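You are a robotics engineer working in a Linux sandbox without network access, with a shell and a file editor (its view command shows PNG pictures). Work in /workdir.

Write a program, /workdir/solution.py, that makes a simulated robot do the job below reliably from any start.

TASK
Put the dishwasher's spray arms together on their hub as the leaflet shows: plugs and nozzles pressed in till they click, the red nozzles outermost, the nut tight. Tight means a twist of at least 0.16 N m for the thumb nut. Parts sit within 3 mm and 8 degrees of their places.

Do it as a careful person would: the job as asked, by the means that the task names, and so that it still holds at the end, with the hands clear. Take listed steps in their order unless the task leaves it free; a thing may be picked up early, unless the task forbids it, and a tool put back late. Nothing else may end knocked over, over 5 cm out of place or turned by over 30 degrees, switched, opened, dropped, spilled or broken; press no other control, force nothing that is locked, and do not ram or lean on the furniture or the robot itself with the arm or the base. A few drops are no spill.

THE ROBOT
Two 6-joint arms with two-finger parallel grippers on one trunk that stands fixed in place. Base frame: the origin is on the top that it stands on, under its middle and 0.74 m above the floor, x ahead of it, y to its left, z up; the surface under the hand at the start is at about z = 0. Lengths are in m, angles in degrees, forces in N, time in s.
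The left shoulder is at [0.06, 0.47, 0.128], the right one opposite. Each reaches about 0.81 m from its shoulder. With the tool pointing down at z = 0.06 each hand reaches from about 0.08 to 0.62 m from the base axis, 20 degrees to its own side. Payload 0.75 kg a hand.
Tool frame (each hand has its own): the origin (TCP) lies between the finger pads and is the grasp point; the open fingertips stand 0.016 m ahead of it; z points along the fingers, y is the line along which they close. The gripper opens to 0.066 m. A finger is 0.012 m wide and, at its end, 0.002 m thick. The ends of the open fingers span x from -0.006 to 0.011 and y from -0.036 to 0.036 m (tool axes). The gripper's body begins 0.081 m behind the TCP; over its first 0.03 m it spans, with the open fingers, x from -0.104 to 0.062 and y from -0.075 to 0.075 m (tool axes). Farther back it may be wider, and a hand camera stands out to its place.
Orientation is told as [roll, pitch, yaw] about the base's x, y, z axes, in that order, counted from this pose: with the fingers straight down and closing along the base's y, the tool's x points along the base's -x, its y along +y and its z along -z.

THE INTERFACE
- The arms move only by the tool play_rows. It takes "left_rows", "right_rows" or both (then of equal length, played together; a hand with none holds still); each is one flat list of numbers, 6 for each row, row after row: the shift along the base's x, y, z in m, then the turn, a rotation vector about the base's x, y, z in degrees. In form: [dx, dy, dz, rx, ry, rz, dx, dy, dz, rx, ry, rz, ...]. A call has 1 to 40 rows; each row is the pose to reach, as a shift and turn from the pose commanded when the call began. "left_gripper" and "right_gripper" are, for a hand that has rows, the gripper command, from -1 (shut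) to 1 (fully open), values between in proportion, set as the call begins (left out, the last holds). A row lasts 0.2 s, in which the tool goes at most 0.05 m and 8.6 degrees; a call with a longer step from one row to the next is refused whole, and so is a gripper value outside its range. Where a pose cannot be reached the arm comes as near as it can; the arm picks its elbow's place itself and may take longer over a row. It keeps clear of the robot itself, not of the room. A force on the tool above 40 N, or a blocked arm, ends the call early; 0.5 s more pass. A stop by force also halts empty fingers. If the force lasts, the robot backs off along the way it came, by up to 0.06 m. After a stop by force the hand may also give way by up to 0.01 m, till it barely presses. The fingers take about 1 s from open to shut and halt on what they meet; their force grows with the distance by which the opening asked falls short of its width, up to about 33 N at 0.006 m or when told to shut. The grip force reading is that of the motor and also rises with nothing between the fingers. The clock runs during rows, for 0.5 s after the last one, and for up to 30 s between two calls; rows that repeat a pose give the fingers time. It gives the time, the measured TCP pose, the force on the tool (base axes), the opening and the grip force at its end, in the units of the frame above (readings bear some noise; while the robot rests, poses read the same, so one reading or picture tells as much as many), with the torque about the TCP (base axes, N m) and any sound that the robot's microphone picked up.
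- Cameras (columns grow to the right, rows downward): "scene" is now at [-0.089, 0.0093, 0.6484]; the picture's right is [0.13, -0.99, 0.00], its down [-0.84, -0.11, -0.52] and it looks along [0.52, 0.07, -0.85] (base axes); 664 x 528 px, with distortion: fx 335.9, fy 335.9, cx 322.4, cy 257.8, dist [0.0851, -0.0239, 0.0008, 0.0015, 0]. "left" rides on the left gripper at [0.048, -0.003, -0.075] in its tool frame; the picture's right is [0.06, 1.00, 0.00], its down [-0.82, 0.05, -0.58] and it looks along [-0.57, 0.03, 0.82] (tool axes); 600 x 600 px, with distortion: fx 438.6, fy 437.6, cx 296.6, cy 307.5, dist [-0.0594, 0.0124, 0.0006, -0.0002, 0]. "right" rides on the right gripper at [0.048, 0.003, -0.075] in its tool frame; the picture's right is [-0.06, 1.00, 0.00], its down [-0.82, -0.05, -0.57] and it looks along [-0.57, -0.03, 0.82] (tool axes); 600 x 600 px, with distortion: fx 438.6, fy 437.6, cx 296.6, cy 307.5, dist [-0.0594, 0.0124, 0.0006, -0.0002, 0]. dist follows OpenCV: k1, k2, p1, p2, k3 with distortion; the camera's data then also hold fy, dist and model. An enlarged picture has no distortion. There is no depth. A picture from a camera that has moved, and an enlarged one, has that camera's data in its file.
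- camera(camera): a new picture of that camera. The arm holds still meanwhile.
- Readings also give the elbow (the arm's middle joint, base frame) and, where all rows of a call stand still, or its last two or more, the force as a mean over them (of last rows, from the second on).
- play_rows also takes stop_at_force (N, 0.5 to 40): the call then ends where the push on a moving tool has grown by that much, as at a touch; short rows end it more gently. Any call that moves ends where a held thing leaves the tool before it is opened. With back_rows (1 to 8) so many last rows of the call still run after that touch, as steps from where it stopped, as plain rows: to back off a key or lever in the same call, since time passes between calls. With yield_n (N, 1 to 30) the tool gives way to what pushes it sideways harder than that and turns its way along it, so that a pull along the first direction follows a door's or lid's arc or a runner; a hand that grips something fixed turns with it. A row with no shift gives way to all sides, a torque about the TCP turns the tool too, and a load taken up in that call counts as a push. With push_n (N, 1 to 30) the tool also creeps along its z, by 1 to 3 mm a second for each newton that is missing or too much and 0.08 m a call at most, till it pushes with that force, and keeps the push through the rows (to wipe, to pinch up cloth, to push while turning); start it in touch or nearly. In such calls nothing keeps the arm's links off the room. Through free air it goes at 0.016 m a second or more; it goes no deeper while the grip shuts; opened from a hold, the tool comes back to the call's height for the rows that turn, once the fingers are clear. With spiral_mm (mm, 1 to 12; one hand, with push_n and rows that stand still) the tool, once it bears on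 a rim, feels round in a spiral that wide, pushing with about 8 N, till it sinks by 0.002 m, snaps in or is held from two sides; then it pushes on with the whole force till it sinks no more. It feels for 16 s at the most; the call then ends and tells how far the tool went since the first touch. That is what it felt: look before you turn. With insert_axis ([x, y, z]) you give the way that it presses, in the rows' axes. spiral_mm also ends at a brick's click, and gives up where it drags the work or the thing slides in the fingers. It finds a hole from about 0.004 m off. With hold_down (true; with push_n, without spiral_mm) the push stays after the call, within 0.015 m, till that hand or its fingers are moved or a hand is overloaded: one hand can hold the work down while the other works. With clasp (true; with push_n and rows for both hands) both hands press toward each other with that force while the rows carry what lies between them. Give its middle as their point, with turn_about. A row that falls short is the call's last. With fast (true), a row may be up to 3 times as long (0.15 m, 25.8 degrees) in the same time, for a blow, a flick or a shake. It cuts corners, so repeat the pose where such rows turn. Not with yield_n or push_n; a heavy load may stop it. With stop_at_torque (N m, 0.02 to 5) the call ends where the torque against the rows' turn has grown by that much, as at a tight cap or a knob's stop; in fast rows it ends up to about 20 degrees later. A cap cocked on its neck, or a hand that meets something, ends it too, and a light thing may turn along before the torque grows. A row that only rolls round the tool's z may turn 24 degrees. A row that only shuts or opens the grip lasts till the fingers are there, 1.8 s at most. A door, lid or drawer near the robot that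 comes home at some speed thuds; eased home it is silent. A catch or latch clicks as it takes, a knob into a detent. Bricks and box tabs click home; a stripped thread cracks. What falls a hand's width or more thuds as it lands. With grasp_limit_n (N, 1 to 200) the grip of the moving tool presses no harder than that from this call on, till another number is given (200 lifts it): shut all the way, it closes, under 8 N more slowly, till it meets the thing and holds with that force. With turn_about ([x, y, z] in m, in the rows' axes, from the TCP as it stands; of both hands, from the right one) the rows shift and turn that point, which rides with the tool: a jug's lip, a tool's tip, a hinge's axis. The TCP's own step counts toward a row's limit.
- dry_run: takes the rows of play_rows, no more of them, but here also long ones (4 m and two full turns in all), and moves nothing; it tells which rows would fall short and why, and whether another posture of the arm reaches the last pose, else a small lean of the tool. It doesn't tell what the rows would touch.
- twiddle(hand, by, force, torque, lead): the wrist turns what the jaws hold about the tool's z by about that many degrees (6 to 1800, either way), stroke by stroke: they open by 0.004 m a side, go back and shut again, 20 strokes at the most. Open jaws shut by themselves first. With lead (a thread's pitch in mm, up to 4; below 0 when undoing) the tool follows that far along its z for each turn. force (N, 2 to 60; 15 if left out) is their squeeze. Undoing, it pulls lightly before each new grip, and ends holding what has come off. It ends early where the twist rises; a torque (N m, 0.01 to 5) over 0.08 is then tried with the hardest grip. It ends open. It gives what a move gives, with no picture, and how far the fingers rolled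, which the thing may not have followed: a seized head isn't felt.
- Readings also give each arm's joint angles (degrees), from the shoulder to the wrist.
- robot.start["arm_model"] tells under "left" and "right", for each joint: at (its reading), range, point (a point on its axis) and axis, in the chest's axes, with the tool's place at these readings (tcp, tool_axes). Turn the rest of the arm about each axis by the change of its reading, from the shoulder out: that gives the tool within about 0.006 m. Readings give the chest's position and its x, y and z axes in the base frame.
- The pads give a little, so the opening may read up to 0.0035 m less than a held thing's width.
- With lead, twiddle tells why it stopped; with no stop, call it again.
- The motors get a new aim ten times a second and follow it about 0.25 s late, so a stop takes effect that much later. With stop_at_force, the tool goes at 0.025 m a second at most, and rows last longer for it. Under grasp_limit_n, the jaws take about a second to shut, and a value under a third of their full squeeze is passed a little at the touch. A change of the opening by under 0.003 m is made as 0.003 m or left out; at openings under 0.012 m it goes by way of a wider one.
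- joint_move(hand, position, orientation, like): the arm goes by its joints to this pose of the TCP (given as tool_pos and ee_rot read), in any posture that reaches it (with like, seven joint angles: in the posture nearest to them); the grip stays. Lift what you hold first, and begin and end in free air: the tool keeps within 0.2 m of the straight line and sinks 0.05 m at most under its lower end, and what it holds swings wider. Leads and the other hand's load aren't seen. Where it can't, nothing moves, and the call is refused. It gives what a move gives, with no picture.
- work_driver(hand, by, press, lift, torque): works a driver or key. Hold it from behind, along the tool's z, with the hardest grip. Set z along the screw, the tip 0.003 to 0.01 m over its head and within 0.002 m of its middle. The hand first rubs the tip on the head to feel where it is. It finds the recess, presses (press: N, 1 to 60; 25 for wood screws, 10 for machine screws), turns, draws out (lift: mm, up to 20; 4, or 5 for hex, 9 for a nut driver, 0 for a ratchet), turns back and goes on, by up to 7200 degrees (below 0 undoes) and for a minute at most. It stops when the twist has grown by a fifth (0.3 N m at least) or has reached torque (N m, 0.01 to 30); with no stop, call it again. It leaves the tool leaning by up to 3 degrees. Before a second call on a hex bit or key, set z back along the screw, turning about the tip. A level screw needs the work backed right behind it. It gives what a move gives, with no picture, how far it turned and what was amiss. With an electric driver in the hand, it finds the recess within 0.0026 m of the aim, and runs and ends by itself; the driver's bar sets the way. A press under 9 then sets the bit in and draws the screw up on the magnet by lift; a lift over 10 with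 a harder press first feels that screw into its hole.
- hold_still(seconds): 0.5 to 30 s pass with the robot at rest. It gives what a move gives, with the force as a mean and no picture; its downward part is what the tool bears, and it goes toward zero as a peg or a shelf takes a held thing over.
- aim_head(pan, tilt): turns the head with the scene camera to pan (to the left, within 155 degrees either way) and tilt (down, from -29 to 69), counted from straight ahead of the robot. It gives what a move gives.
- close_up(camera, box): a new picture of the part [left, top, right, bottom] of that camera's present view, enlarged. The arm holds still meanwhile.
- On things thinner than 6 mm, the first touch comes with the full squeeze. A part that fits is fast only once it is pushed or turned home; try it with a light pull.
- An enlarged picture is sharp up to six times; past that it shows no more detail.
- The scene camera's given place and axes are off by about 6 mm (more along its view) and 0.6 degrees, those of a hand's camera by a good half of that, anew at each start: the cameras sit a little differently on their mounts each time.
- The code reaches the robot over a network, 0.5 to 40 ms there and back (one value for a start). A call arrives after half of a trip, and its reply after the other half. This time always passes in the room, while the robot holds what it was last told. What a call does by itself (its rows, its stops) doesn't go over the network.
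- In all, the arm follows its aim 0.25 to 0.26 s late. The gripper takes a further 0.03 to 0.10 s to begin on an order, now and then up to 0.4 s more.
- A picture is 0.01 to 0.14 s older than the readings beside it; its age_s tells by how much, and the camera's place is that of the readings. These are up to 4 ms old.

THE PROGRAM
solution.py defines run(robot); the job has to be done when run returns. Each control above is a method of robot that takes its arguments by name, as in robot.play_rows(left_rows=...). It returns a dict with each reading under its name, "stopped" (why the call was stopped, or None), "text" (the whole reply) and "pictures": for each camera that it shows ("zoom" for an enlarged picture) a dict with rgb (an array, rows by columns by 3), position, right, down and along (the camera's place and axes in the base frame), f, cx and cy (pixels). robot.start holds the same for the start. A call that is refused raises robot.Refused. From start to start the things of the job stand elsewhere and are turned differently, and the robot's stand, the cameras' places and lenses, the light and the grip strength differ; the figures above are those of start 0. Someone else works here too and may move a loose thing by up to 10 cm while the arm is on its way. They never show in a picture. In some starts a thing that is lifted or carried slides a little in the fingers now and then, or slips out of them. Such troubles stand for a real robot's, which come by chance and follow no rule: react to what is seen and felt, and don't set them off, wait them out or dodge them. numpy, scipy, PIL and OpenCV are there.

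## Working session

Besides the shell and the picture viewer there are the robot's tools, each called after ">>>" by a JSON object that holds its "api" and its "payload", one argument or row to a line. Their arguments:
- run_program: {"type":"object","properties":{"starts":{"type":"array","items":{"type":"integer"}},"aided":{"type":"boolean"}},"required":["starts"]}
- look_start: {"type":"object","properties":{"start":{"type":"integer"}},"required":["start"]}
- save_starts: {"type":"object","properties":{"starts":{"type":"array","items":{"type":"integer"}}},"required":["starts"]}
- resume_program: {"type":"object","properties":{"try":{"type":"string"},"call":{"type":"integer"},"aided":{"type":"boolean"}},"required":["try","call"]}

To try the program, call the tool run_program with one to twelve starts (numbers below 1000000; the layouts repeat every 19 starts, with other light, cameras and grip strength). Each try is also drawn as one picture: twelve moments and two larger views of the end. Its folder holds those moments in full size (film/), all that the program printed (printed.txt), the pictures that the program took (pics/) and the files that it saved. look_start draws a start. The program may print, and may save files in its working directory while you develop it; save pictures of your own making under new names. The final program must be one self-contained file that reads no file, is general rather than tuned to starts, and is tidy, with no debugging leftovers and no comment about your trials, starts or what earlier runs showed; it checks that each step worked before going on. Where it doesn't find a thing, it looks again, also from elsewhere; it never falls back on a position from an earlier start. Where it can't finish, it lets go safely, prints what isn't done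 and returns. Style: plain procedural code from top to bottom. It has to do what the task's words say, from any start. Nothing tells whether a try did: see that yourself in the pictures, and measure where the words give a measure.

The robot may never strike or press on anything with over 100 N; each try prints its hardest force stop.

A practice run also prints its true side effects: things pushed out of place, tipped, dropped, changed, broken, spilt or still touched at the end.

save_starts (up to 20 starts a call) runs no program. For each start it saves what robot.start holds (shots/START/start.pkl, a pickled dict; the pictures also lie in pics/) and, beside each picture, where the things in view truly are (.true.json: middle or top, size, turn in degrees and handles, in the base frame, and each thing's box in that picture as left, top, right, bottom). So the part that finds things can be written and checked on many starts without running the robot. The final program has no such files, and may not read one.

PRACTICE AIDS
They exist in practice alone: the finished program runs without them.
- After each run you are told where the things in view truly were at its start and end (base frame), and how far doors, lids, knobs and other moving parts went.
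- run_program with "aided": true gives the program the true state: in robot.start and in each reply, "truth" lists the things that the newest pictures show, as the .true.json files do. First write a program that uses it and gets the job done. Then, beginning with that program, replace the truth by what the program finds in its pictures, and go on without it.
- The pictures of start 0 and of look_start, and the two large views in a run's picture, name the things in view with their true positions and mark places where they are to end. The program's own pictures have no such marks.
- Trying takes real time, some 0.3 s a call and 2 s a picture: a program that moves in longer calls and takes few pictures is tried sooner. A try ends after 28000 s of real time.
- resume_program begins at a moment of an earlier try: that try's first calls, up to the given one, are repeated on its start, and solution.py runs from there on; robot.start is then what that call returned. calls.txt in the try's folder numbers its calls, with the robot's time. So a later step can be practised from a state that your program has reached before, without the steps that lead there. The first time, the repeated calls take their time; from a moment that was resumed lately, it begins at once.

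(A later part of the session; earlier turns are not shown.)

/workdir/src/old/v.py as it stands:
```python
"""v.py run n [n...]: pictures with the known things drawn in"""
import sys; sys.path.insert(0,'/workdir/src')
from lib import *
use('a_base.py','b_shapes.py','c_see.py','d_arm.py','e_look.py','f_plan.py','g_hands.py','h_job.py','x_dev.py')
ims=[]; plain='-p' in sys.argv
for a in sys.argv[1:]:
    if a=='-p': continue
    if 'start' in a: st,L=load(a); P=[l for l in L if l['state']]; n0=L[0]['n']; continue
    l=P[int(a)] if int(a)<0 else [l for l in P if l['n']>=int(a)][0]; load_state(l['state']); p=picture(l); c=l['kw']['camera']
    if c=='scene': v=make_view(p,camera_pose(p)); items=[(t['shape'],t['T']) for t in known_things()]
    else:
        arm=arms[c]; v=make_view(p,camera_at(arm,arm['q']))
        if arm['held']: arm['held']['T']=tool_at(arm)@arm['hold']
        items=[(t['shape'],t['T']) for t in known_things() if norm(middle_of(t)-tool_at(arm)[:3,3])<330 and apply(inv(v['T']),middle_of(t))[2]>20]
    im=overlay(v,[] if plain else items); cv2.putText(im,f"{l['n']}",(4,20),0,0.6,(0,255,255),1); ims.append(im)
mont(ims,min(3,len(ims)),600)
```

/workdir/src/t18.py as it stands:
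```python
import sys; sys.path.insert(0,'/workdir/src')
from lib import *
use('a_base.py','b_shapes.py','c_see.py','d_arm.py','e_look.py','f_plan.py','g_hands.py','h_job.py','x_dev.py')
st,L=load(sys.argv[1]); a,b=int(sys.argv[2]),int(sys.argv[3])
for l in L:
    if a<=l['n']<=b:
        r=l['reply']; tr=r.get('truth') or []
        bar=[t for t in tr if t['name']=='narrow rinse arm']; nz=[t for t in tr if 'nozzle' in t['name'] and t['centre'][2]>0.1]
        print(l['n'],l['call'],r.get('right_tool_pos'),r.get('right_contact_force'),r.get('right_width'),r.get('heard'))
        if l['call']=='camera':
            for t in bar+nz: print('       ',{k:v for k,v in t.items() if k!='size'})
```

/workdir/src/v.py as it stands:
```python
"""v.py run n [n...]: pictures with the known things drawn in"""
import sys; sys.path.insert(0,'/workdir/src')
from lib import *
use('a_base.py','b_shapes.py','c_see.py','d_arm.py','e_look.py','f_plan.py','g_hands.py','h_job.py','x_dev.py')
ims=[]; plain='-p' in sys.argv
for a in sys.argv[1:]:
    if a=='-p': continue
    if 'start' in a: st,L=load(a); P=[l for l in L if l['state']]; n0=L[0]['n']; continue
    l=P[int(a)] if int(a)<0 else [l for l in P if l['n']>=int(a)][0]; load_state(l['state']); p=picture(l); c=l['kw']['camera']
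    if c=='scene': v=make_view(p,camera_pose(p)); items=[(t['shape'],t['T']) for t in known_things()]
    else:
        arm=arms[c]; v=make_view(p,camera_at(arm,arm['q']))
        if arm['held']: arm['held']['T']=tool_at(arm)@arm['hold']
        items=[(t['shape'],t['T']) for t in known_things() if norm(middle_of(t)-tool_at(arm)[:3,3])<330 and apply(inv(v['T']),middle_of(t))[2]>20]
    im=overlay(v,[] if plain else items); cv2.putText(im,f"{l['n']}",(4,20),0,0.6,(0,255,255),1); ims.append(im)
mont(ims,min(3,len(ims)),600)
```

```bash
cd /workdir; grep -B1 "is not where it was" runs/026_*/notes.txt | grep "spot" | sed 's/runs.026_//; s/.notes.txt//' | cut -c1-140
```

```text
start0-    [152] spot wide arm [ 6.06 15.99  0.14] [  0.09  -0.01 -10.69] 0.18 26
start0-    [159] spot wide arm [ 4.59 17.74  0.84] [-0.08 -0.32 -8.92] 0.3 42
start0-    [182] spot wide arm [ 5.46 16.57 -0.34] [  0.01   0.16 -11.7 ] 0.19 28
start0-    [318] spot hub [-1.3   1.62  0.94] [ 0.26  0.42 -0.02] 0.55 124
start0-    [697] spot narrow arm [ 2.74 11.32  0.41] [ 0.02 -0.12 -9.2 ] 0.33 19
start0-    [704] spot narrow arm [ 5.07 -6.41 -0.23] [-0.1   0.16  1.63] 0.52 43
start0-    [728] spot narrow arm [ 5.63 -6.81  0.01] [-0.21  0.19  1.71] 0.49 42
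start0-    [735] spot narrow arm [ 6.37 -6.86 -0.64] [-0.07  0.09  1.71] 0.52 45
start0-    [758] spot narrow arm [ 3.8  11.7   1.09] [-0.1  -0.6  -7.18] 0.37 25
start0-    [765] spot narrow arm [ 3.17 10.72  1.07] [-0.08 -0.57 -6.63] 0.37 24
start0-    [798] spot narrow arm [ 8.91 -2.1  -0.7 ] [-0.11  0.23  0.07] 0.33 29
start0-    [805] spot narrow arm [ 5.65 -0.9  -0.1 ] [ 0.08 -0.02 -2.09] 0.23 19
start1-    [591] spot narrow arm [ 7.91 -4.52 -1.03] [-0.    0.2   0.14] 0.51 47
start1-    [646] spot narrow arm [16.24 -8.57  0.3 ] [ 0.15 -0.3   1.28] 0.34 39
start1-    [696] spot red nozzle [ 24.92 -28.74   0.23] [ 0.02 -0.15 11.99] 0.32 12
start1-    [704] spot red nozzle [-4.24  0.37 -0.43] [-0.23  0.06  0.51] 0.44 40
start1-    [712] spot red nozzle [-4.04  0.27 -0.72] [-0.21  0.06  0.47] 0.45 41
start1-    [720] spot red nozzle [-3.87  1.53  0.52] [-0.09  0.02  0.56] 0.45 41
start1-    [728] spot red nozzle [-4.21  0.25 -0.47] [-0.28  0.08  0.58] 0.46 42
start1-    [736] spot red nozzle [-3.84  1.18  0.04] [-0.07  0.02  0.48] 0.43 39
start1-    [744] spot red nozzle [-3.7   1.6   0.53] [-0.17  0.04  0.49] 0.42 36
start1-    [752] spot red nozzle [-3.97  1.43  0.41] [-0.11  0.03  0.55] 0.45 41
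start11-    [326] spot narrow arm [0. 0. 0.] [0. 0. 0.] 0.0 None
start11-    [392] spot hub [-2.31  4.93  0.03] [-1.09 -0.22 -0.  ] 0.46 109
start11-    [758] spot narrow arm [ 4.15 -0.88 -0.38] [-0.23 -0.19 -0.87] 0.37 30
start11-    [765] spot narrow arm [ 5.48 -4.1  -0.87] [0.14 0.43 0.28] 0.47 42
start11-    [789] spot narrow arm [14.25 -9.36 -0.83] [-0.09  0.06  0.33] 0.43 45
start11-    [796] spot narrow arm [ 5.34 -4.47 -0.44] [-0.07  0.02  0.35] 0.46 40
start11-    [821] spot narrow arm [14.68 -8.95 -0.21] [-0.04 -0.02 -0.97] 0.2 21
start3-    [49] spot hub [ 0.67 -0.02  0.2 ] [ 0.04 -0.    0.  ] 0.91 313
start3-    [796] spot narrow arm [12.08 -7.47 -0.37] [ 0.   -0.07  0.03] 0.41 43
start3-    [803] spot narrow arm [ 12.79 -11.33   0.08] [0.09 0.12 1.47] 0.25 26
start3-    [826] spot narrow arm [13.56 -8.78 -0.83] [0.08 0.21 0.05] 0.44 46
start3-    [833] spot narrow arm [14.49 -9.6  -0.66] [-0.06  0.08  0.06] 0.41 42
start3-    [857] spot narrow arm [13.66 -8.76 -0.72] [0.07 0.18 0.1 ] 0.42 43
start3-    [864] spot narrow arm [11.91 -7.55 -0.86] [0.02 0.19 0.1 ] 0.4 41
start3-    [887] spot narrow arm [13.37 -8.71 -0.43] [-0.1   0.08  0.09] 0.47 48
start3-    [894] spot narrow arm [14.17 -9.08 -0.61] [-0.02  0.14  0.02] 0.4 41
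start4-    [603] spot narrow arm [ 14.8  -10.48   0.51] [-0.08 -0.33  0.11] 0.42 43
start4-    [610] spot narrow arm [ 7.29 -6.38  0.15] [-0.12 -0.25 -0.5 ] 0.4 35
start4-    [634] spot narrow arm [ 6.78 -0.38  0.14] [ 0.01  0.09 -2.78] 0.41 36
start6-    [615] spot narrow arm [ 5.48 -3.35 -0.9 ] [ 0.11  0.24 -0.41] 0.53 52
start7-    [337] spot hub [-5.65 -3.72 -0.68] [-0.07  0.19  0.01] 0.34 40
start8-    [38] spot hub [-4.03  4.28 -0.3 ] [ 0.01 -0.03  0.  ] 0.91 343
start9-    [623] spot narrow arm [ 3.89 -2.72  0.21] [-0.19 -0.12 -1.02] 0.35 29
start9-    [736] spot narrow arm [ 3.18  0.71 -1.22] [-0.1   1.31  0.93] 0.52 55
start9-    [846] spot narrow arm [-0.63  1.14 -1.12] [-0.42  0.34 10.67] 0.53 48
start9-    [966] spot narrow arm [ 3.24 -0.67 -0.21] [-0.04  0.06 -5.73] 0.33 30
start9-    [984] spot narrow arm [-2.59  1.86 -0.77] [-0.75  0.17  8.9 ] 0.34 31
```

```bash
cd /workdir; python3 src/v.py 026_start0 152 697 704 026_start1 591 646 026_start11 758 026_start3 796 026_start4 603 026_start9 623
```

```text
(no output)
```

View /tmp/a.png

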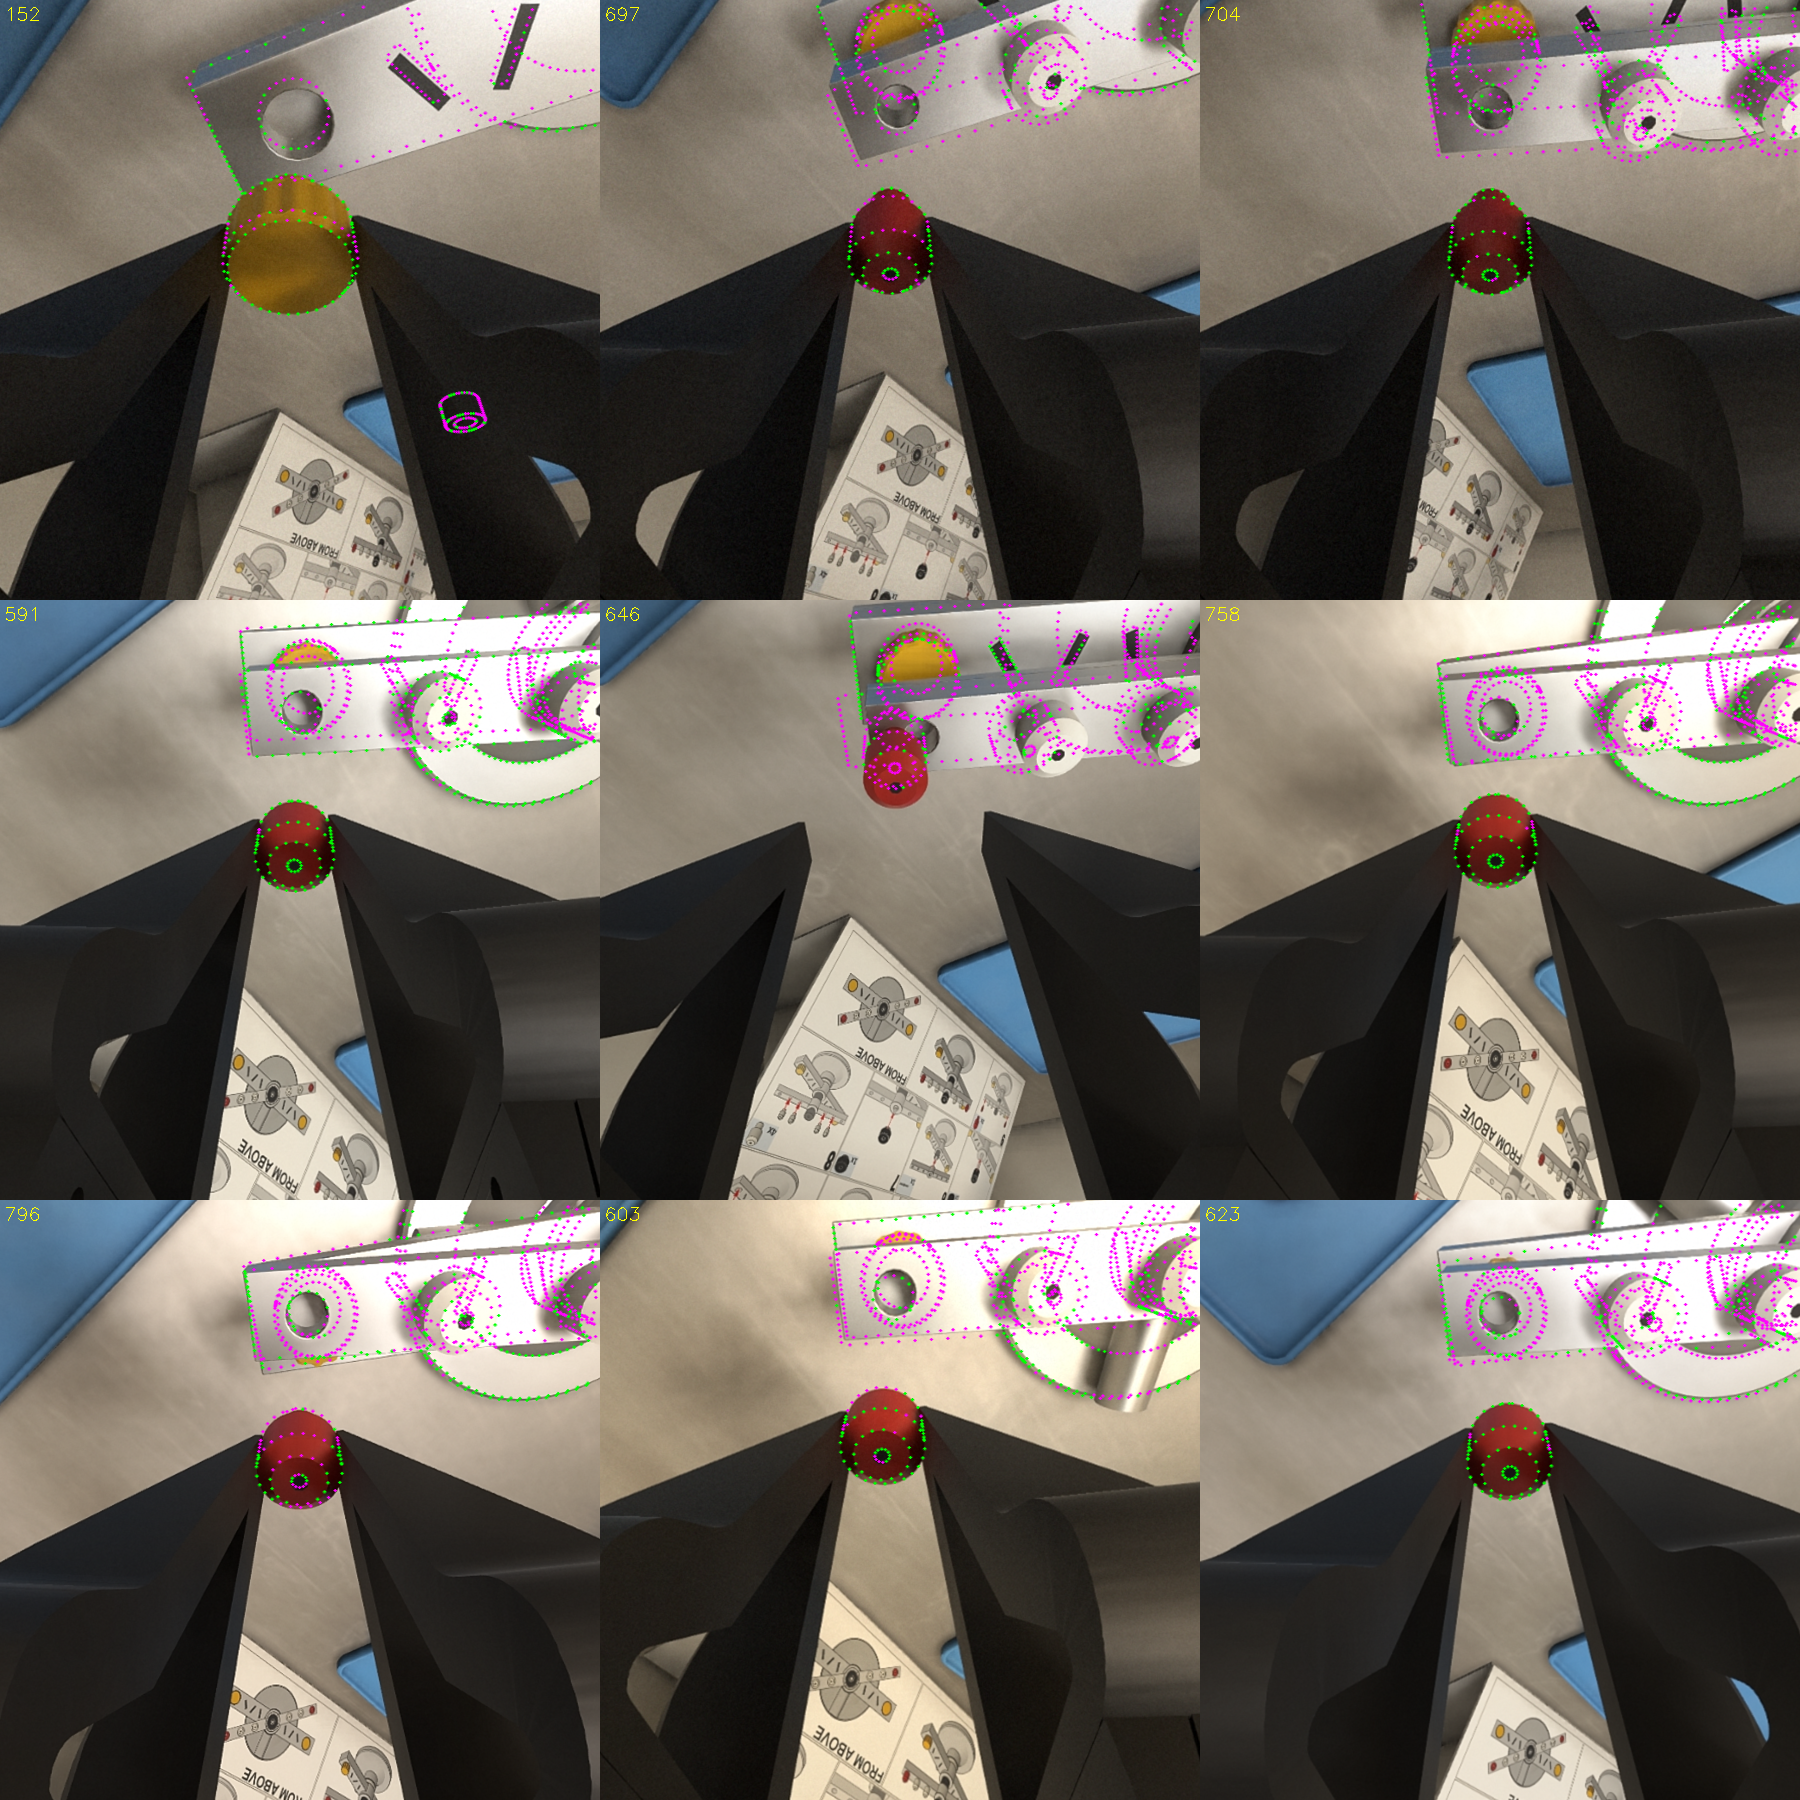

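```bash
cd /workdir; grep -h "in hole\|heard\|== white\|== red\|== plug" runs/026_start{1,2,6,9}/notes.txt | grep -v "^    \[[0-9]*\] ==" | cut -c1-150 | head -150
```

```text
    [150] in hole plug 118 [ 0.29 -0.28  1.44] [ 0.08 -0.08  0.59 -0.42  2.16 -0.92] 1.0 68
    [155] ['heard: snap']
    [187] in hole plug -117 [-0.66 -0.25  1.04] [ 1.14  0.05  1.11 -0.21 -2.53 -0.13] 1.0 75
    [191] ['heard: snap']
    [478] in hole white nozzle 47 [-0.12 -0.19  6.56] [-0.48 -0.12  1.09  0.15  3.34  1.07] 0.92 109
    [483] ['heard: snap']
    [511] in hole white nozzle -48 [0.3  0.03 6.8 ] [ 0.61  0.47  0.85 -0.1  -2.8  -0.91] 0.94 115
    [516] ['heard: snap']
    [539] in hole white nozzle 83 [-0.02 -0.1   7.25] [-0.45 -0.6   1.12  0.07  3.43  0.27] 0.97 88
    [544] ['heard: snap']
    [569] in hole white nozzle -84 [ 0.05 -0.03  6.23] [ 0.57  0.65 -0.31  0.62 -3.03  0.17] 0.88 87
    [574] ['heard: snap']
    [613] in hole red nozzle 119 [0.23 2.49 8.15] [-0.74  0.2  -1.86 -0.73  1.93 -0.69] 0.83 40
    [625] in hole red nozzle 119 [ 1.46  3.18 -2.7 ] [-0.3  -0.11  1.01 -0.2  -1.01 -0.96] 0.84 27
    [634] in hole red nozzle 119 [-0.57  1.26  5.36] [ 0.53  0.07 -1.37 -0.54 -0.03 -0.57] 0.66 25
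    [663] ['heard: thud']
    [671] in hole red nozzle 120 [ 0.01 -0.03  6.14] [ 0.03 -0.4  -1.05 -0.95  2.26 -0.39] 0.81 35
    [685] ['heard: snap']
    [134] in hole plug 117 [ 0.15 -0.6   1.38] [-0.15  0.28  0.46  0.14  1.34 -0.37] 0.99 79
    [137] ['heard: snap']
    [160] in hole plug -118 [0.01 0.02 0.96] [ 0.45 -0.25  0.38  0.05 -1.94  0.89] 0.97 75
    [164] ['heard: snap']
    [359] in hole white nozzle 48 [-0.01 -0.11  6.62] [-0.79  0.29  0.67  0.01  3.01 -0.09] 0.94 115
    [364] ['heard: snap']
    [389] in hole white nozzle -48 [0.43 0.01 6.89] [ 0.75 -0.41  1.07  0.03 -3.2  -0.66] 0.91 110
    [393] ['heard: snap']
    [423] in hole white nozzle 84 [0.36 0.01 6.5 ] [-0.95  0.37  0.52  0.15  2.87  0.62] 0.9 84
    [429] ['heard: snap']
    [455] in hole white nozzle -83 [ 0.21 -0.2   6.73] [ 0.67 -0.05  0.79 -0.19 -3.33 -1.23] 0.89 80
    [460] ['heard: snap']
    [485] in hole red nozzle 119 [ 1.31  3.17 -2.76] [-1.17 -0.11  0.67 -0.19 -0.46 -1.41] 0.88 29
    [494] in hole red nozzle 119 [0.47 0.5  5.12] [-0.81  0.28 -0.72 -0.42  1.89 -0.51] 0.97 30
    [499] ['heard: snap']
    [525] in hole red nozzle -119 [-0.51  0.22  3.45] [ 1.58 -0.03 -1.12 -0.09 -1.32  0.27] 0.92 11
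    [539] ['heard: snap']
    [144] in hole plug 118 [ 0.65 -0.44  1.21] [ 0.08 -0.1   0.38 -0.49  1.34 -0.21] 1.0 89
    [149] ['heard: snap']
    [173] in hole plug -118 [ 0.25 -0.64  1.11] [ 0.44 -0.05  0.99 -0.05 -1.42  0.31] 1.0 73
    [178] ['heard: snap']
    [440] in hole white nozzle 47 [-0.04  0.04  6.33] [-0.33 -0.24  0.43 -0.59  2.92  0.42] 0.95 105
    [445] ['heard: snap']
    [501] in hole white nozzle -48 [0.39 0.14 7.25] [ 0.46  0.21  0.37 -0.14 -2.47 -0.86] 0.86 106
    [506] ['heard: snap']
    [528] in hole white nozzle 84 [ 0.35 -0.08  6.92] [-0.85  0.01 -0.06 -0.06  2.63  0.08] 0.99 98
    [533] ['heard: snap']
    [558] in hole white nozzle -84 [ 0.3  -0.13  8.13] [ 0.22 -0.15  1.    1.49 -3.75 -1.01] 0.87 79
    [563] ['heard: snap']
    [592] in hole red nozzle 120 [0.44 2.66 7.82] [-1.05  0.34 -1.42 -0.32  1.95 -0.32] 0.98 39
    [603] in hole red nozzle 119 [ 0.03 -0.14  5.2 ] [-0.15  0.22 -1.14 -0.32  1.09 -0.46] 0.94 29
    [609] ['heard: snap']
    [660] in hole red nozzle -120 [-0.13  7.37  4.71] [ 0.19 -0.22  0.29 -0.02 -0.21  2.67] 0.77 17
    [670] in hole red nozzle -120 [-0.08 -9.28  8.16] [ 0.24  0.4  -1.2  -0.72 -1.06 -4.45] 0.74 28
    [681] in hole red nozzle -120 [ 3.22 -3.59 11.9 ] [-1.46 -0.1   0.65  0.34 -3.39 -3.11] 0.76 22
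    [690] in hole red nozzle -120 [-0.24 -0.04  6.06] [ 0.44  0.73 -1.   -0.19 -1.99  0.92] 1.0 12
    [705] ['heard: snap']
    [230] in hole plug 117 [ 0.16 -0.37  2.91] [-0.37 -0.67  0.27 -0.18  0.35  0.65] 0.98 81
    [235] ['heard: snap']
    [263] in hole plug -118 [ 0.32 -0.34  1.02] [ 0.53 -0.03  0.57 -0.27 -1.05  0.86] 1.0 84
    [268] ['heard: snap']
    [497] in hole white nozzle 48 [-0.01  0.04  6.62] [-0.76 -0.22  0.42 -0.31  2.81  0.41] 0.9 107
    [501] ['heard: snap']
    [525] in hole white nozzle -47 [0.32 0.14 6.44] [ 1.02 -0.2   0.67  0.15 -2.73 -0.71] 0.92 99
    [529] ['heard: snap']
    [552] in hole white nozzle 84 [-0.51 -2.48  9.7 ] [-0.47 -0.57  0.4  -0.56  2.97  1.85] 0.98 81
    [566] in hole white nozzle 84 [ 0.15 -0.11  7.3 ] [-0.26 -0.31 -0.19 -0.59  2.43 -0.04] 0.96 80
    [571] ['heard: snap']
    [593] in hole white nozzle -84 [-0.04 -2.85  9.92] [ 1.11  0.65 -0.45  0.28 -2.4  -1.55] 0.91 82
    [603] in hole white nozzle -84 [0.08 0.26 6.45] [ 0.29 -0.32  0.77  0.44 -3.   -0.4 ] 0.86 79
    [607] ['heard: snap']
    [641] in hole red nozzle 120 [ 0.14 -1.44  7.92] [-0.6   0.28 -3.16 -0.61  2.01  0.46] 0.97 29
    [662] ['heard: snap']
    [689] in hole red nozzle 120 [-1.33 -5.17 -8.7 ] [ 0.62  0.24  1.12  0.01 -0.89  2.96] 0.29 13
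    [698] in hole red nozzle 120 [-0.93 -5.79 -3.1 ] [ 0.54  0.57  2.37 -0.14  2.13  2.79] 0.35 17
    [712] in hole red nozzle 120 [-1.02  2.43  0.16] [ 0.3  -0.61  0.34  0.05  3.64 -0.77] 0.33 12
    [733] in hole red nozzle 120 [ 0.66 -0.58 12.41] [-0.16  0.07  0.38  0.04  0.8   1.73] 0.69 20
    [749] in hole red nozzle 120 [ 1.54  3.17 -3.38] [-0.91  0.89 -1.37 -0.13  0.59 -1.99] 0.35 8
    [758] in hole red nozzle 120 [ 0.83 -5.85 -5.72] [-0.4   0.72  1.84  0.19  0.78  2.07] 0.37 14
    [767] in hole red nozzle 120 [ 0.57 -4.39 -6.31] [ 0.1  -1.89 -0.07  0.13 -0.27  3.07] 0.41 13
    [778] in hole red nozzle 120 [ 0.87 -4.85 -5.07] [-0.18 -1.22 -0.51 -0.03  0.19  2.64] 0.38 12
    [788] in hole red nozzle 120 [ 0.41 -4.22 -6.72] [-0.81 -1.02  0.17  0.05 -0.1   1.98] 0.35 11
    [799] in hole red nozzle 120 [ 0.59  3.3  -1.67] [-0.83 -0.94  0.79  0.08  2.58 -2.  ] 0.44 11
    [811] in hole red nozzle 120 [-0.57 -0.94 -0.06] [ 0.48  2.1   0.42 -0.12  3.7  -3.33] 0.31 9
    [843] in hole red nozzle 120 [-1.59 -3.    3.22] [-0.21 -0.11  0.49 -0.    3.45  0.34] 0.22 6
    [963] in hole red nozzle 120 [-1.65  5.52  1.23] [ 0.15  0.99  0.63  0.06  3.4  -2.46] 0.28 9
    [981] in hole red nozzle 120 [ -3.42  -6.75 -14.51] [-0.37 -0.44  0.31 -0.02 -0.39  2.15] 0.2 8
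```

```bash
cd /workdir; sed -n '/== red nozzle/,$p' runs/026_start1/notes.txt | cut -c1-170 | head -75
```

```text
    [688] == red nozzle: call 688 t 1111.0
    [690] hunt red nozzle [ 200. -100.    0.] 0 None
    [692] hunt red nozzle [ 380. -130.    0.] 0.94 [312.5  -75.66   8.47]
    [694] hunt red nozzle [ 200. -300.    0.] 1.12 [ 168.91 -387.38    8.47]
    [694] grip red nozzle right 17.92 (np.float64(45.98641639548367), array([-27.43,  13.96, 130.61,  -5.17,  80.96, 153.16]))
    [696] spot red nozzle [ 24.92 -28.74   0.23] [ 0.02 -0.15 11.99] 0.32 12
Trying again, as the red nozzle is not where it was.
    [696] == trouble: call 696 t 1129.1
    [702] survey hub 0
    [702] turn narrow arm 0.0 0.2
    [702] turn wide arm 0.0 0.25
    [702] survey red nozzle 0.99 [398.76  44.21   8.47] 90.0
    [702] grip red nozzle right 40 None
    [702] grip red nozzle left 8.3 (np.float64(44.0), array([  36.2 ,   35.88,   89.34,   54.61,   52.01, -101.81]))
    [704] spot red nozzle [-4.24  0.37 -0.43] [-0.23  0.06  0.51] 0.44 40
Trying again, as the red nozzle is not where it was.
    [704] == trouble: call 704 t 1145.8
    [710] survey hub 0
    [710] turn narrow arm 0.0 0.2
    [710] turn wide arm 0.0 0.26
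    [710] survey red nozzle 1.02 [398.76  44.21   8.47] 90.0
    [710] grip red nozzle right 40 None
    [710] grip red nozzle left 8.3 (np.float64(44.0), array([  36.2 ,   35.88,   89.34,   54.61,   52.01, -101.81]))
    [712] spot red nozzle [-4.04  0.27 -0.72] [-0.21  0.06  0.47] 0.45 41
Trying again, as the red nozzle is not where it was.
    [712] == trouble: call 712 t 1161.5
    [718] survey hub 0
    [718] turn narrow arm -1.5 0.2
    [718] turn wide arm 0.0 0.25
    [718] survey red nozzle 1.01 [398.76  44.21   8.47] 90.0
    [718] grip red nozzle right 40 None
    [718] grip red nozzle left 8.26 (np.float64(44.0), array([  36.2 ,   35.88,   89.34,   54.61,   52.01, -101.81]))
    [720] spot red nozzle [-3.87  1.53  0.52] [-0.09  0.02  0.56] 0.45 41
Trying again, as the red nozzle is not where it was.
    [720] == trouble: call 720 t 1178.1
    [726] survey hub 0
    [726] turn narrow arm 0.0 0.19
    [726] turn wide arm 0.0 0.24
    [726] survey red nozzle 1.01 [398.76  44.21   8.47] 90.0
    [726] grip red nozzle right 40 None
    [726] grip red nozzle left 8.26 (np.float64(44.0), array([  36.2 ,   35.88,   89.34,   54.61,   52.01, -101.81]))
    [728] spot red nozzle [-4.21  0.25 -0.47] [-0.28  0.08  0.58] 0.46 42
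Trying again, as the red nozzle is not where it was.
    [728] == trouble: call 728 t 1193.8
    [734] survey hub 0
    [734] turn narrow arm 1.5 0.2
    [734] turn wide arm 0.0 0.23
    [734] survey red nozzle 1.01 [398.76  44.21   8.47] 90.0
    [734] grip red nozzle right 40 None
    [734] grip red nozzle left 8.29 (np.float64(44.0), array([  36.2 ,   35.88,   89.34,   54.61,   52.01, -101.81]))
    [736] spot red nozzle [-3.84  1.18  0.04] [-0.07  0.02  0.48] 0.43 39
Trying again, as the red nozzle is not where it was.
    [736] == trouble: call 736 t 1209.5
    [742] survey hub 0
    [742] turn narrow arm 0.0 0.2
    [742] turn wide arm 0.0 0.23
    [742] survey red nozzle 1.01 [398.76  44.21   8.47] 90.0
    [742] grip red nozzle right 40 None
    [742] grip red nozzle left 8.29 (np.float64(44.0), array([  36.2 ,   35.88,   89.34,   54.61,   52.01, -101.81]))
    [744] spot red nozzle [-3.7   1.6   0.53] [-0.17  0.04  0.49] 0.42 36
Trying again, as the red nozzle is not where it was.
    [744] == trouble: call 744 t 1225.1
    [750] survey hub 0
    [750] turn narrow arm 0.0 0.21
    [750] turn wide arm 0.0 0.22
    [750] survey red nozzle 1.0 [398.76  44.21   8.47] 90.0
    [750] grip red nozzle right 40 None
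    [750] grip red nozzle left 8.29 (np.float64(44.0), array([  36.2 ,   35.88,   89.34,   54.61,   52.01, -101.81]))
    [752] spot red nozzle [-3.97  1.43  0.41] [-0.11  0.03  0.55] 0.45 41
Trying again, as the red nozzle is not where it was.
    [752] == trouble: call 752 t 1240.8
Giving up: the tries are used up.
Not fitted: red nozzle
calls 754 sim 1248.1 real 2196
```

```bash
cd /workdir; sed -n '/\[60[0-9]\]/,/\[664\]/p' runs/026_start1/notes.txt | cut -c1-150 | head -60; python3 src/v.py 026_start1 610 613 622 625 634 026_start6 657 660 690 026_start9 689
```

```text
    [602] settle 2 0.58 -0.11
    [603] hold [ 0.06 -0.01 -0.1  -0.08  0.06 -0.  ] 0.98 53 (0, 0, 0, 0, 0, 0)
    [603] follow narrow arm [-3.17  2.12  1.4 ] [-0.32 -0.21 -0.22] 0.84 32
    [603] lined up 4.36 -2.1
    [604] settle 0 0.4 -1.78
    [605] hold [-0.01 -0.    0.03 -0.04 -0.1   0.  ] 0.98 53 (0, 0, 0, 0, 0, 0)
    [605] follow narrow arm [-0.34 -0.14  1.4 ] [-0.18 -0.2  -0.12] 0.83 30
    [605] lined up 0.36 -3.76
    [609] settle 3 0.46 -0.61
    [610] hold [ 0.01  0.   -0.02  0.03  0.05  0.  ] 0.98 53 (0, 0, 0, 0, 0, 0)
    [610] follow narrow arm [ 0.38  0.09 -1.21] [-0.09  0.22  0.05] 0.88 36
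    [610] lined up 0.35 0.92
    [613] hold [ 0.05  0.02 -0.06  0.22 -0.13  0.  ] 0.96 50 (0, 0, 0, 0, 0, 0)
    [613] in hole red nozzle 119 [0.23 2.49 8.15] [-0.74  0.2  -1.86 -0.73  1.93 -0.69] 0.83 40
    [616] hold [-0.08 -0.01  0.13 -0.13 -0.   -0.  ] 1.0 54 (0, 0, 0, 0, 0, 0)
    [616] spot narrow arm [ 2.44 -2.6  -0.81] [ 0.01  0.31 -0.1 ] 0.6 48
    [619] settle 1 0.46 -0.45
    [620] hold [ 0.08 -0.03 -0.13 -0.26  0.02 -0.  ] 0.98 53 (0, 0, 0, 0, 0, 0)
    [620] follow narrow arm [-2.86  2.81 -0.5 ] [-0.04  0.19 -0.14] 0.84 32
    [620] lined up 3.41 0.47
    [621] settle 0 0.43 1.4
    [622] hold [-0.01  0.03  0.01  0.18  0.04  0.  ] 0.96 52 (0, 0, 0, 0, 0, 0)
    [622] follow narrow arm [-0.51 -0.12  0.87] [-0.34 -0.21 -0.24] 0.9 36
    [622] lined up 0.52 -0.23
    [625] hold [-0.    0.02  0.04  0.28 -0.2   0.  ] 0.96 50 (0, 0, 0, 0, 0, 0)
    [625] in hole red nozzle 119 [ 1.46  3.18 -2.7 ] [-0.3  -0.11  1.01 -0.2  -1.01 -0.96] 0.84 27
    [628] hold [-0.07 -0.01  0.09 -0.21  0.13 -0.  ] 1.0 55 (0, 0, 0, 0, 0, 0)
    [628] spot narrow arm [ 6.09 -3.73 -0.82] [-0.01  0.09  0.53] 0.57 51
    [630] settle 0 0.31 -0.33
    [631] hold [ 0.02 -0.01 -0.06 -0.07  0.05 -0.  ] 0.96 52 (0, 0, 0, 0, 0, 0)
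    [631] follow narrow arm [ 0.67  0.48 -0.47] [-0.01  0.12 -0.18] 0.66 27
    [631] lined up 0.28 0.41
    [634] hold [ 0.04  0.02  0.    0.14 -0.29  0.  ] 0.98 52 (0, 0, 0, 0, 0, 0)
    [634] in hole red nozzle 119 [-0.57  1.26  5.36] [ 0.53  0.07 -1.37 -0.54 -0.03 -0.57] 0.66 25
    [635] press 8 [-0.02  0.02  0.02] [1.5, 2.0, 6.6] 15.6
    [636] press 12 [-0.01  0.25 -0.38] [2.3, 3.8, 10.6] 15.6
    [637] press 16 [-0.12  0.03 -0.78] [-3.2, -4.5, 10.0] 15.6
    [638] press 20 [ 0.07  0.3  -1.07] [2.7, 3.4, 18.4] 15.6
    [639] press 24 [-1.03 -1.87 -1.69] [-4.8, -3.7, 15.6] 15.6
    [640] press 28 [-0.13 -0.78 -7.6 ] [-5.4, -7.7, 21.3] 15.6
    [646] spot narrow arm [16.24 -8.57  0.3 ] [ 0.15 -0.3   1.28] 0.34 39
Trying again, as the narrow arm is not where it was.
    [646] == trouble: call 646 t 1038.9
    [652] survey hub 0
    [652] turn narrow arm 1.5 0.19
    [652] turn wide arm 0.0 0.25
    [652] survey red nozzle 1.18 [ 272.52 -423.84   13.22] 90.0
    [652] survey red nozzle 0
    [652] grip red nozzle right 8.56 (np.float64(44.0), array([ -33.74,   17.21,  122.59,   21.87,   81.44, -161.35]))
    [654] spot red nozzle [ 3.29  7.92 -0.05] [-0.36  0.16 10.26] 0.94 84
    [656] spot red nozzle [-0.23  0.72 -0.23] [ 0.21 -0.08 -0.93] 0.95 79
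    [658] settle 0 0.53 -0.01
    [659] width 15.2 16.94 [-0.18  0.4   0.2 ]
    [662] hold [-0.2   0.1   0.27 -0.07  0.63 -0.07] 1.0 50 (0, 0, 0, 0, 0, 0)
    [662] spot narrow arm [-1.75  1.27  0.26] [ 0.09 -0.25  0.35] 0.84 78
    [663] ['heard: thud']
    [667] settle 3 0.41 0.14
    [668] hold [-0.15 -0.08  0.24  0.03 -0.07  0.03] 0.96 47 (0, 0, 0, 0, 0, 0)
    [668] follow narrow arm [ 0.52 -0.29  0.28] [0.27 0.45 0.19] 0.9 55
    [668] lined up 0.49 0.66
```

View /tmp/a.png

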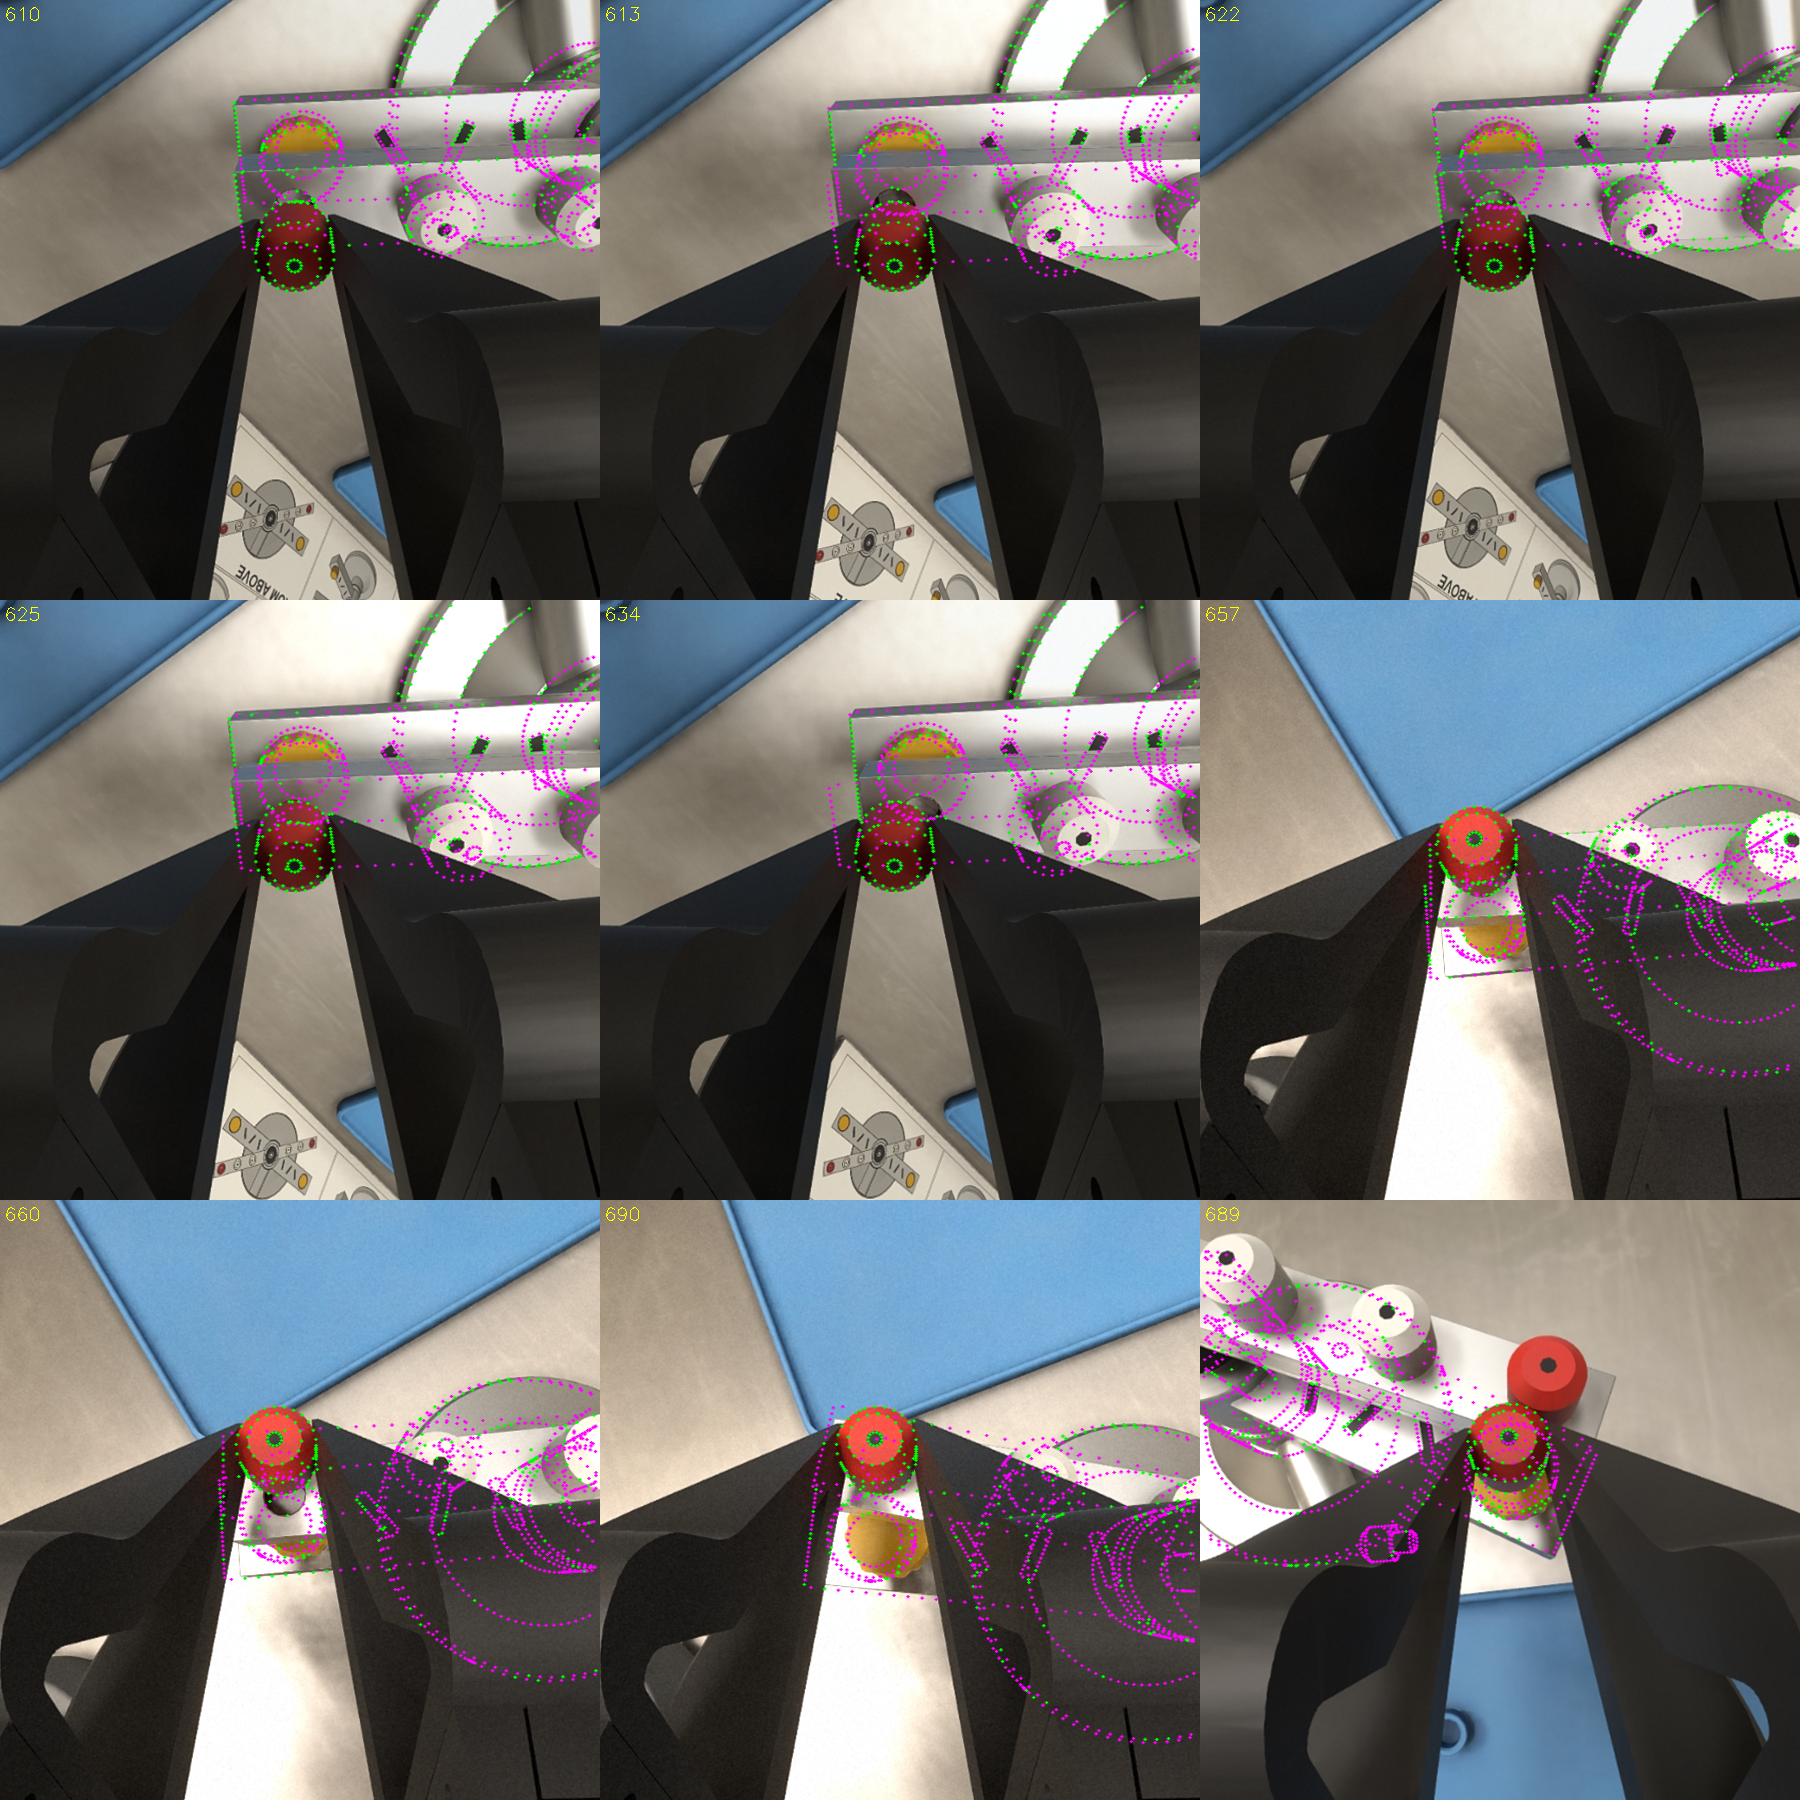

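```bash
cd /workdir; sed -n '/== red nozzle/,$p' runs/026_start7/notes.txt | cut -c1-190 | head -32; sed -n '/== red nozzle/,$p' runs/026_start11/notes.txt | cut -c1-190 | head -12; python3 src/t18.py 026_start7 700 722 | grep -v "^   "; python3 src/v.py -p 026_start7 702 704 026_start11 898 900
```

```text
    [703] == red nozzle: call 703 t 1195.3
    [703] grip red nozzle right 40 None
    [703] grip red nozzle left 40 None
    [703] rests [6.09 6.1  3.41 3.44 3.44 3.46 3.47 3.47 3.47 3.5  3.5  3.53]
    [705] spot red nozzle [ 1.48 -0.87  2.13] [ 0.15  0.57 -0.69] 0.89 88
    [707] spot red nozzle [ 0.26 -0.01  0.23] [ 0.1   0.36 -0.27] 0.95 92
  [711] STOP stopped in row 5 (right hand): the force on the tool passed its limit at 40 N (the readings are from after the stop); the commanded pose is now the measured one
Trying again, as the right arm was stopped: stopped in row 5 (right hand): the force on the tool passed its limit at 40 N (the readings are from after the stop); the commanded pose is now th
    [711] == trouble: call 711 t 1214.2
    [718] survey hub 0.89 [255.57 -34.16   0.  ] 0.0
    [718] turn narrow arm 1.5 0.22
    [718] turn wide arm 0.0 0.26
    [718] survey red nozzle 1.26 [ 248.58 -398.41   13.22] 90.0
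    [718] grip red nozzle right 40 None
    [718] grip red nozzle left 40 None
    [718] rests [6.09 6.1  3.45 3.48 3.48 3.5  3.51 3.51 3.51 3.53 3.54 3.56]
    [720] spot red nozzle [2.03 0.7  2.2 ] [ 0.14  0.51 -0.66] 0.88 87
    [722] spot red nozzle [0.43 0.03 0.49] [ 0.11  0.4  -0.31] 0.94 91
  [725] STOP stopped in row 5 (right hand): the force on the tool passed its limit at 41 N (the readings are from after the stop); the commanded pose is now the measured one
Trying again, as the right arm was stopped: stopped in row 5 (right hand): the force on the tool passed its limit at 41 N (the readings are from after the stop); the commanded pose is now th
    [725] == trouble: call 725 t 1242.3
    [732] survey hub 0.91 [255.57 -34.16   0.  ] 0.0
    [732] turn narrow arm 0.0 0.22
    [732] turn wide arm 0.0 0.27
    [732] survey red nozzle 1.28 [ 248.58 -398.41   13.22] 90.0
    [732] grip red nozzle right 40 None
    [732] grip red nozzle left 40 None
    [732] rests [6.09 6.1  3.45 3.48 3.48 3.5  3.51 3.51 3.51 3.53 3.54 3.56]
    [734] spot red nozzle [2.23 0.45 1.97] [ 0.16  0.59 -0.76] 0.89 88
    [736] spot red nozzle [0.33 0.04 0.51] [ 0.1   0.38 -0.19] 0.94 91
  [738] STOP stopped in row 6 (right hand): the force on the tool passed its limit at 44 N (the readings are from after the stop); the commanded pose is now the measured one
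Trying again, as the right arm was stopped: stopped in row 6 (right hand): the force on the tool passed its limit at 44 N (the readings are from after the stop); the commanded pose is now th
    [896] == red nozzle: call 896 t 1530.7
    [896] grip red nozzle right 30.49 (np.float64(35.0), array([ 40.79,  -7.88, 152.2 , -41.41,  53.98, 139.05]))
    [898] spot red nozzle [ 0.86 -1.35 -0.54] [ 0.22 -0.12  0.3 ] 0.97 89
    [900] spot red nozzle [ 0.05 -0.2   0.08] [-0.14  0.08  0.03] 0.95 82
Trying again, as the right arm did not get to where it was sent.
    [902] == trouble: call 902 t 1542.0
    [909] survey hub 0.85 [285.71 -34.16   0.  ] 0.0
    [909] turn narrow arm 0.0 0.21
    [909] turn wide arm 0.0 0.3
    [909] survey red nozzle 1.12 [ 265.04 -492.65   13.22] 90.0
    [909] grip red nozzle right 27.9 (np.float64(35.0), array([ 40.79,  -7.88, 152.2 , -41.41,  53.98, 139.05]))
    [911] spot red nozzle [ 0.73 -1.6  -0.33] [ 0.17 -0.1   0.29] 0.98 89
700 play_rows [0.3629, -0.0944, 0.1434] [-4.6, -5.1, -2.9] 0.0254 None
701 play_rows [0.3632, -0.0942, 0.1716] [-5.2, -7.4, -4.1] 0.0254 None
702 play_rows [0.3635, -0.0924, 0.181] [5.4, 8.8, 3.0] 0.0394 None
703 camera None None None None
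704 play_rows [0.2396, -0.4034, 0.0779] [2.1, 0.9, -1.4] 0.0505 None
705 camera None None None None
706 play_rows [0.241, -0.4062, 0.0464] [1.9, 0.7, -0.6] 0.0505 None
707 camera None None None None
708 play_rows [0.2422, -0.4052, 0.0392] [3.4, 1.3, -3.3] 0.0254 None
709 play_rows [0.2413, -0.4056, 0.0287] [-5.7, -2.5, 21.1] 0.0262 None
710 play_rows [0.2416, -0.4056, 0.0286] [-9.8, -2.3, 29.2] 0.0262 None
711 play_rows [0.2418, -0.4058, 0.0288] [-3.3, -1.9, 8.0] 0.0257 None
712 play_rows [0.2421, -0.4049, 0.0289] [1.4, 0.4, 2.2] 0.0356 None
713 joint_move [0.2374, -0.4062, 0.038] [1.3, -1.1, -5.6] 0.0356 None
714 play_rows [0.3336, -0.4742, 0.2525] [1.1, -0.2, -2.1] 0.0656 None
715 camera None None None None
716 close_up None None None None
717 close_up None None None None
718 close_up None None None None
719 play_rows [0.2408, -0.4036, 0.0803] [3.1, -0.1, -2.1] 0.0508 None
720 camera None None None None
721 play_rows [0.2424, -0.4051, 0.0475] [1.5, -0.9, -3.1] 0.0508 None
722 camera None None None None
```

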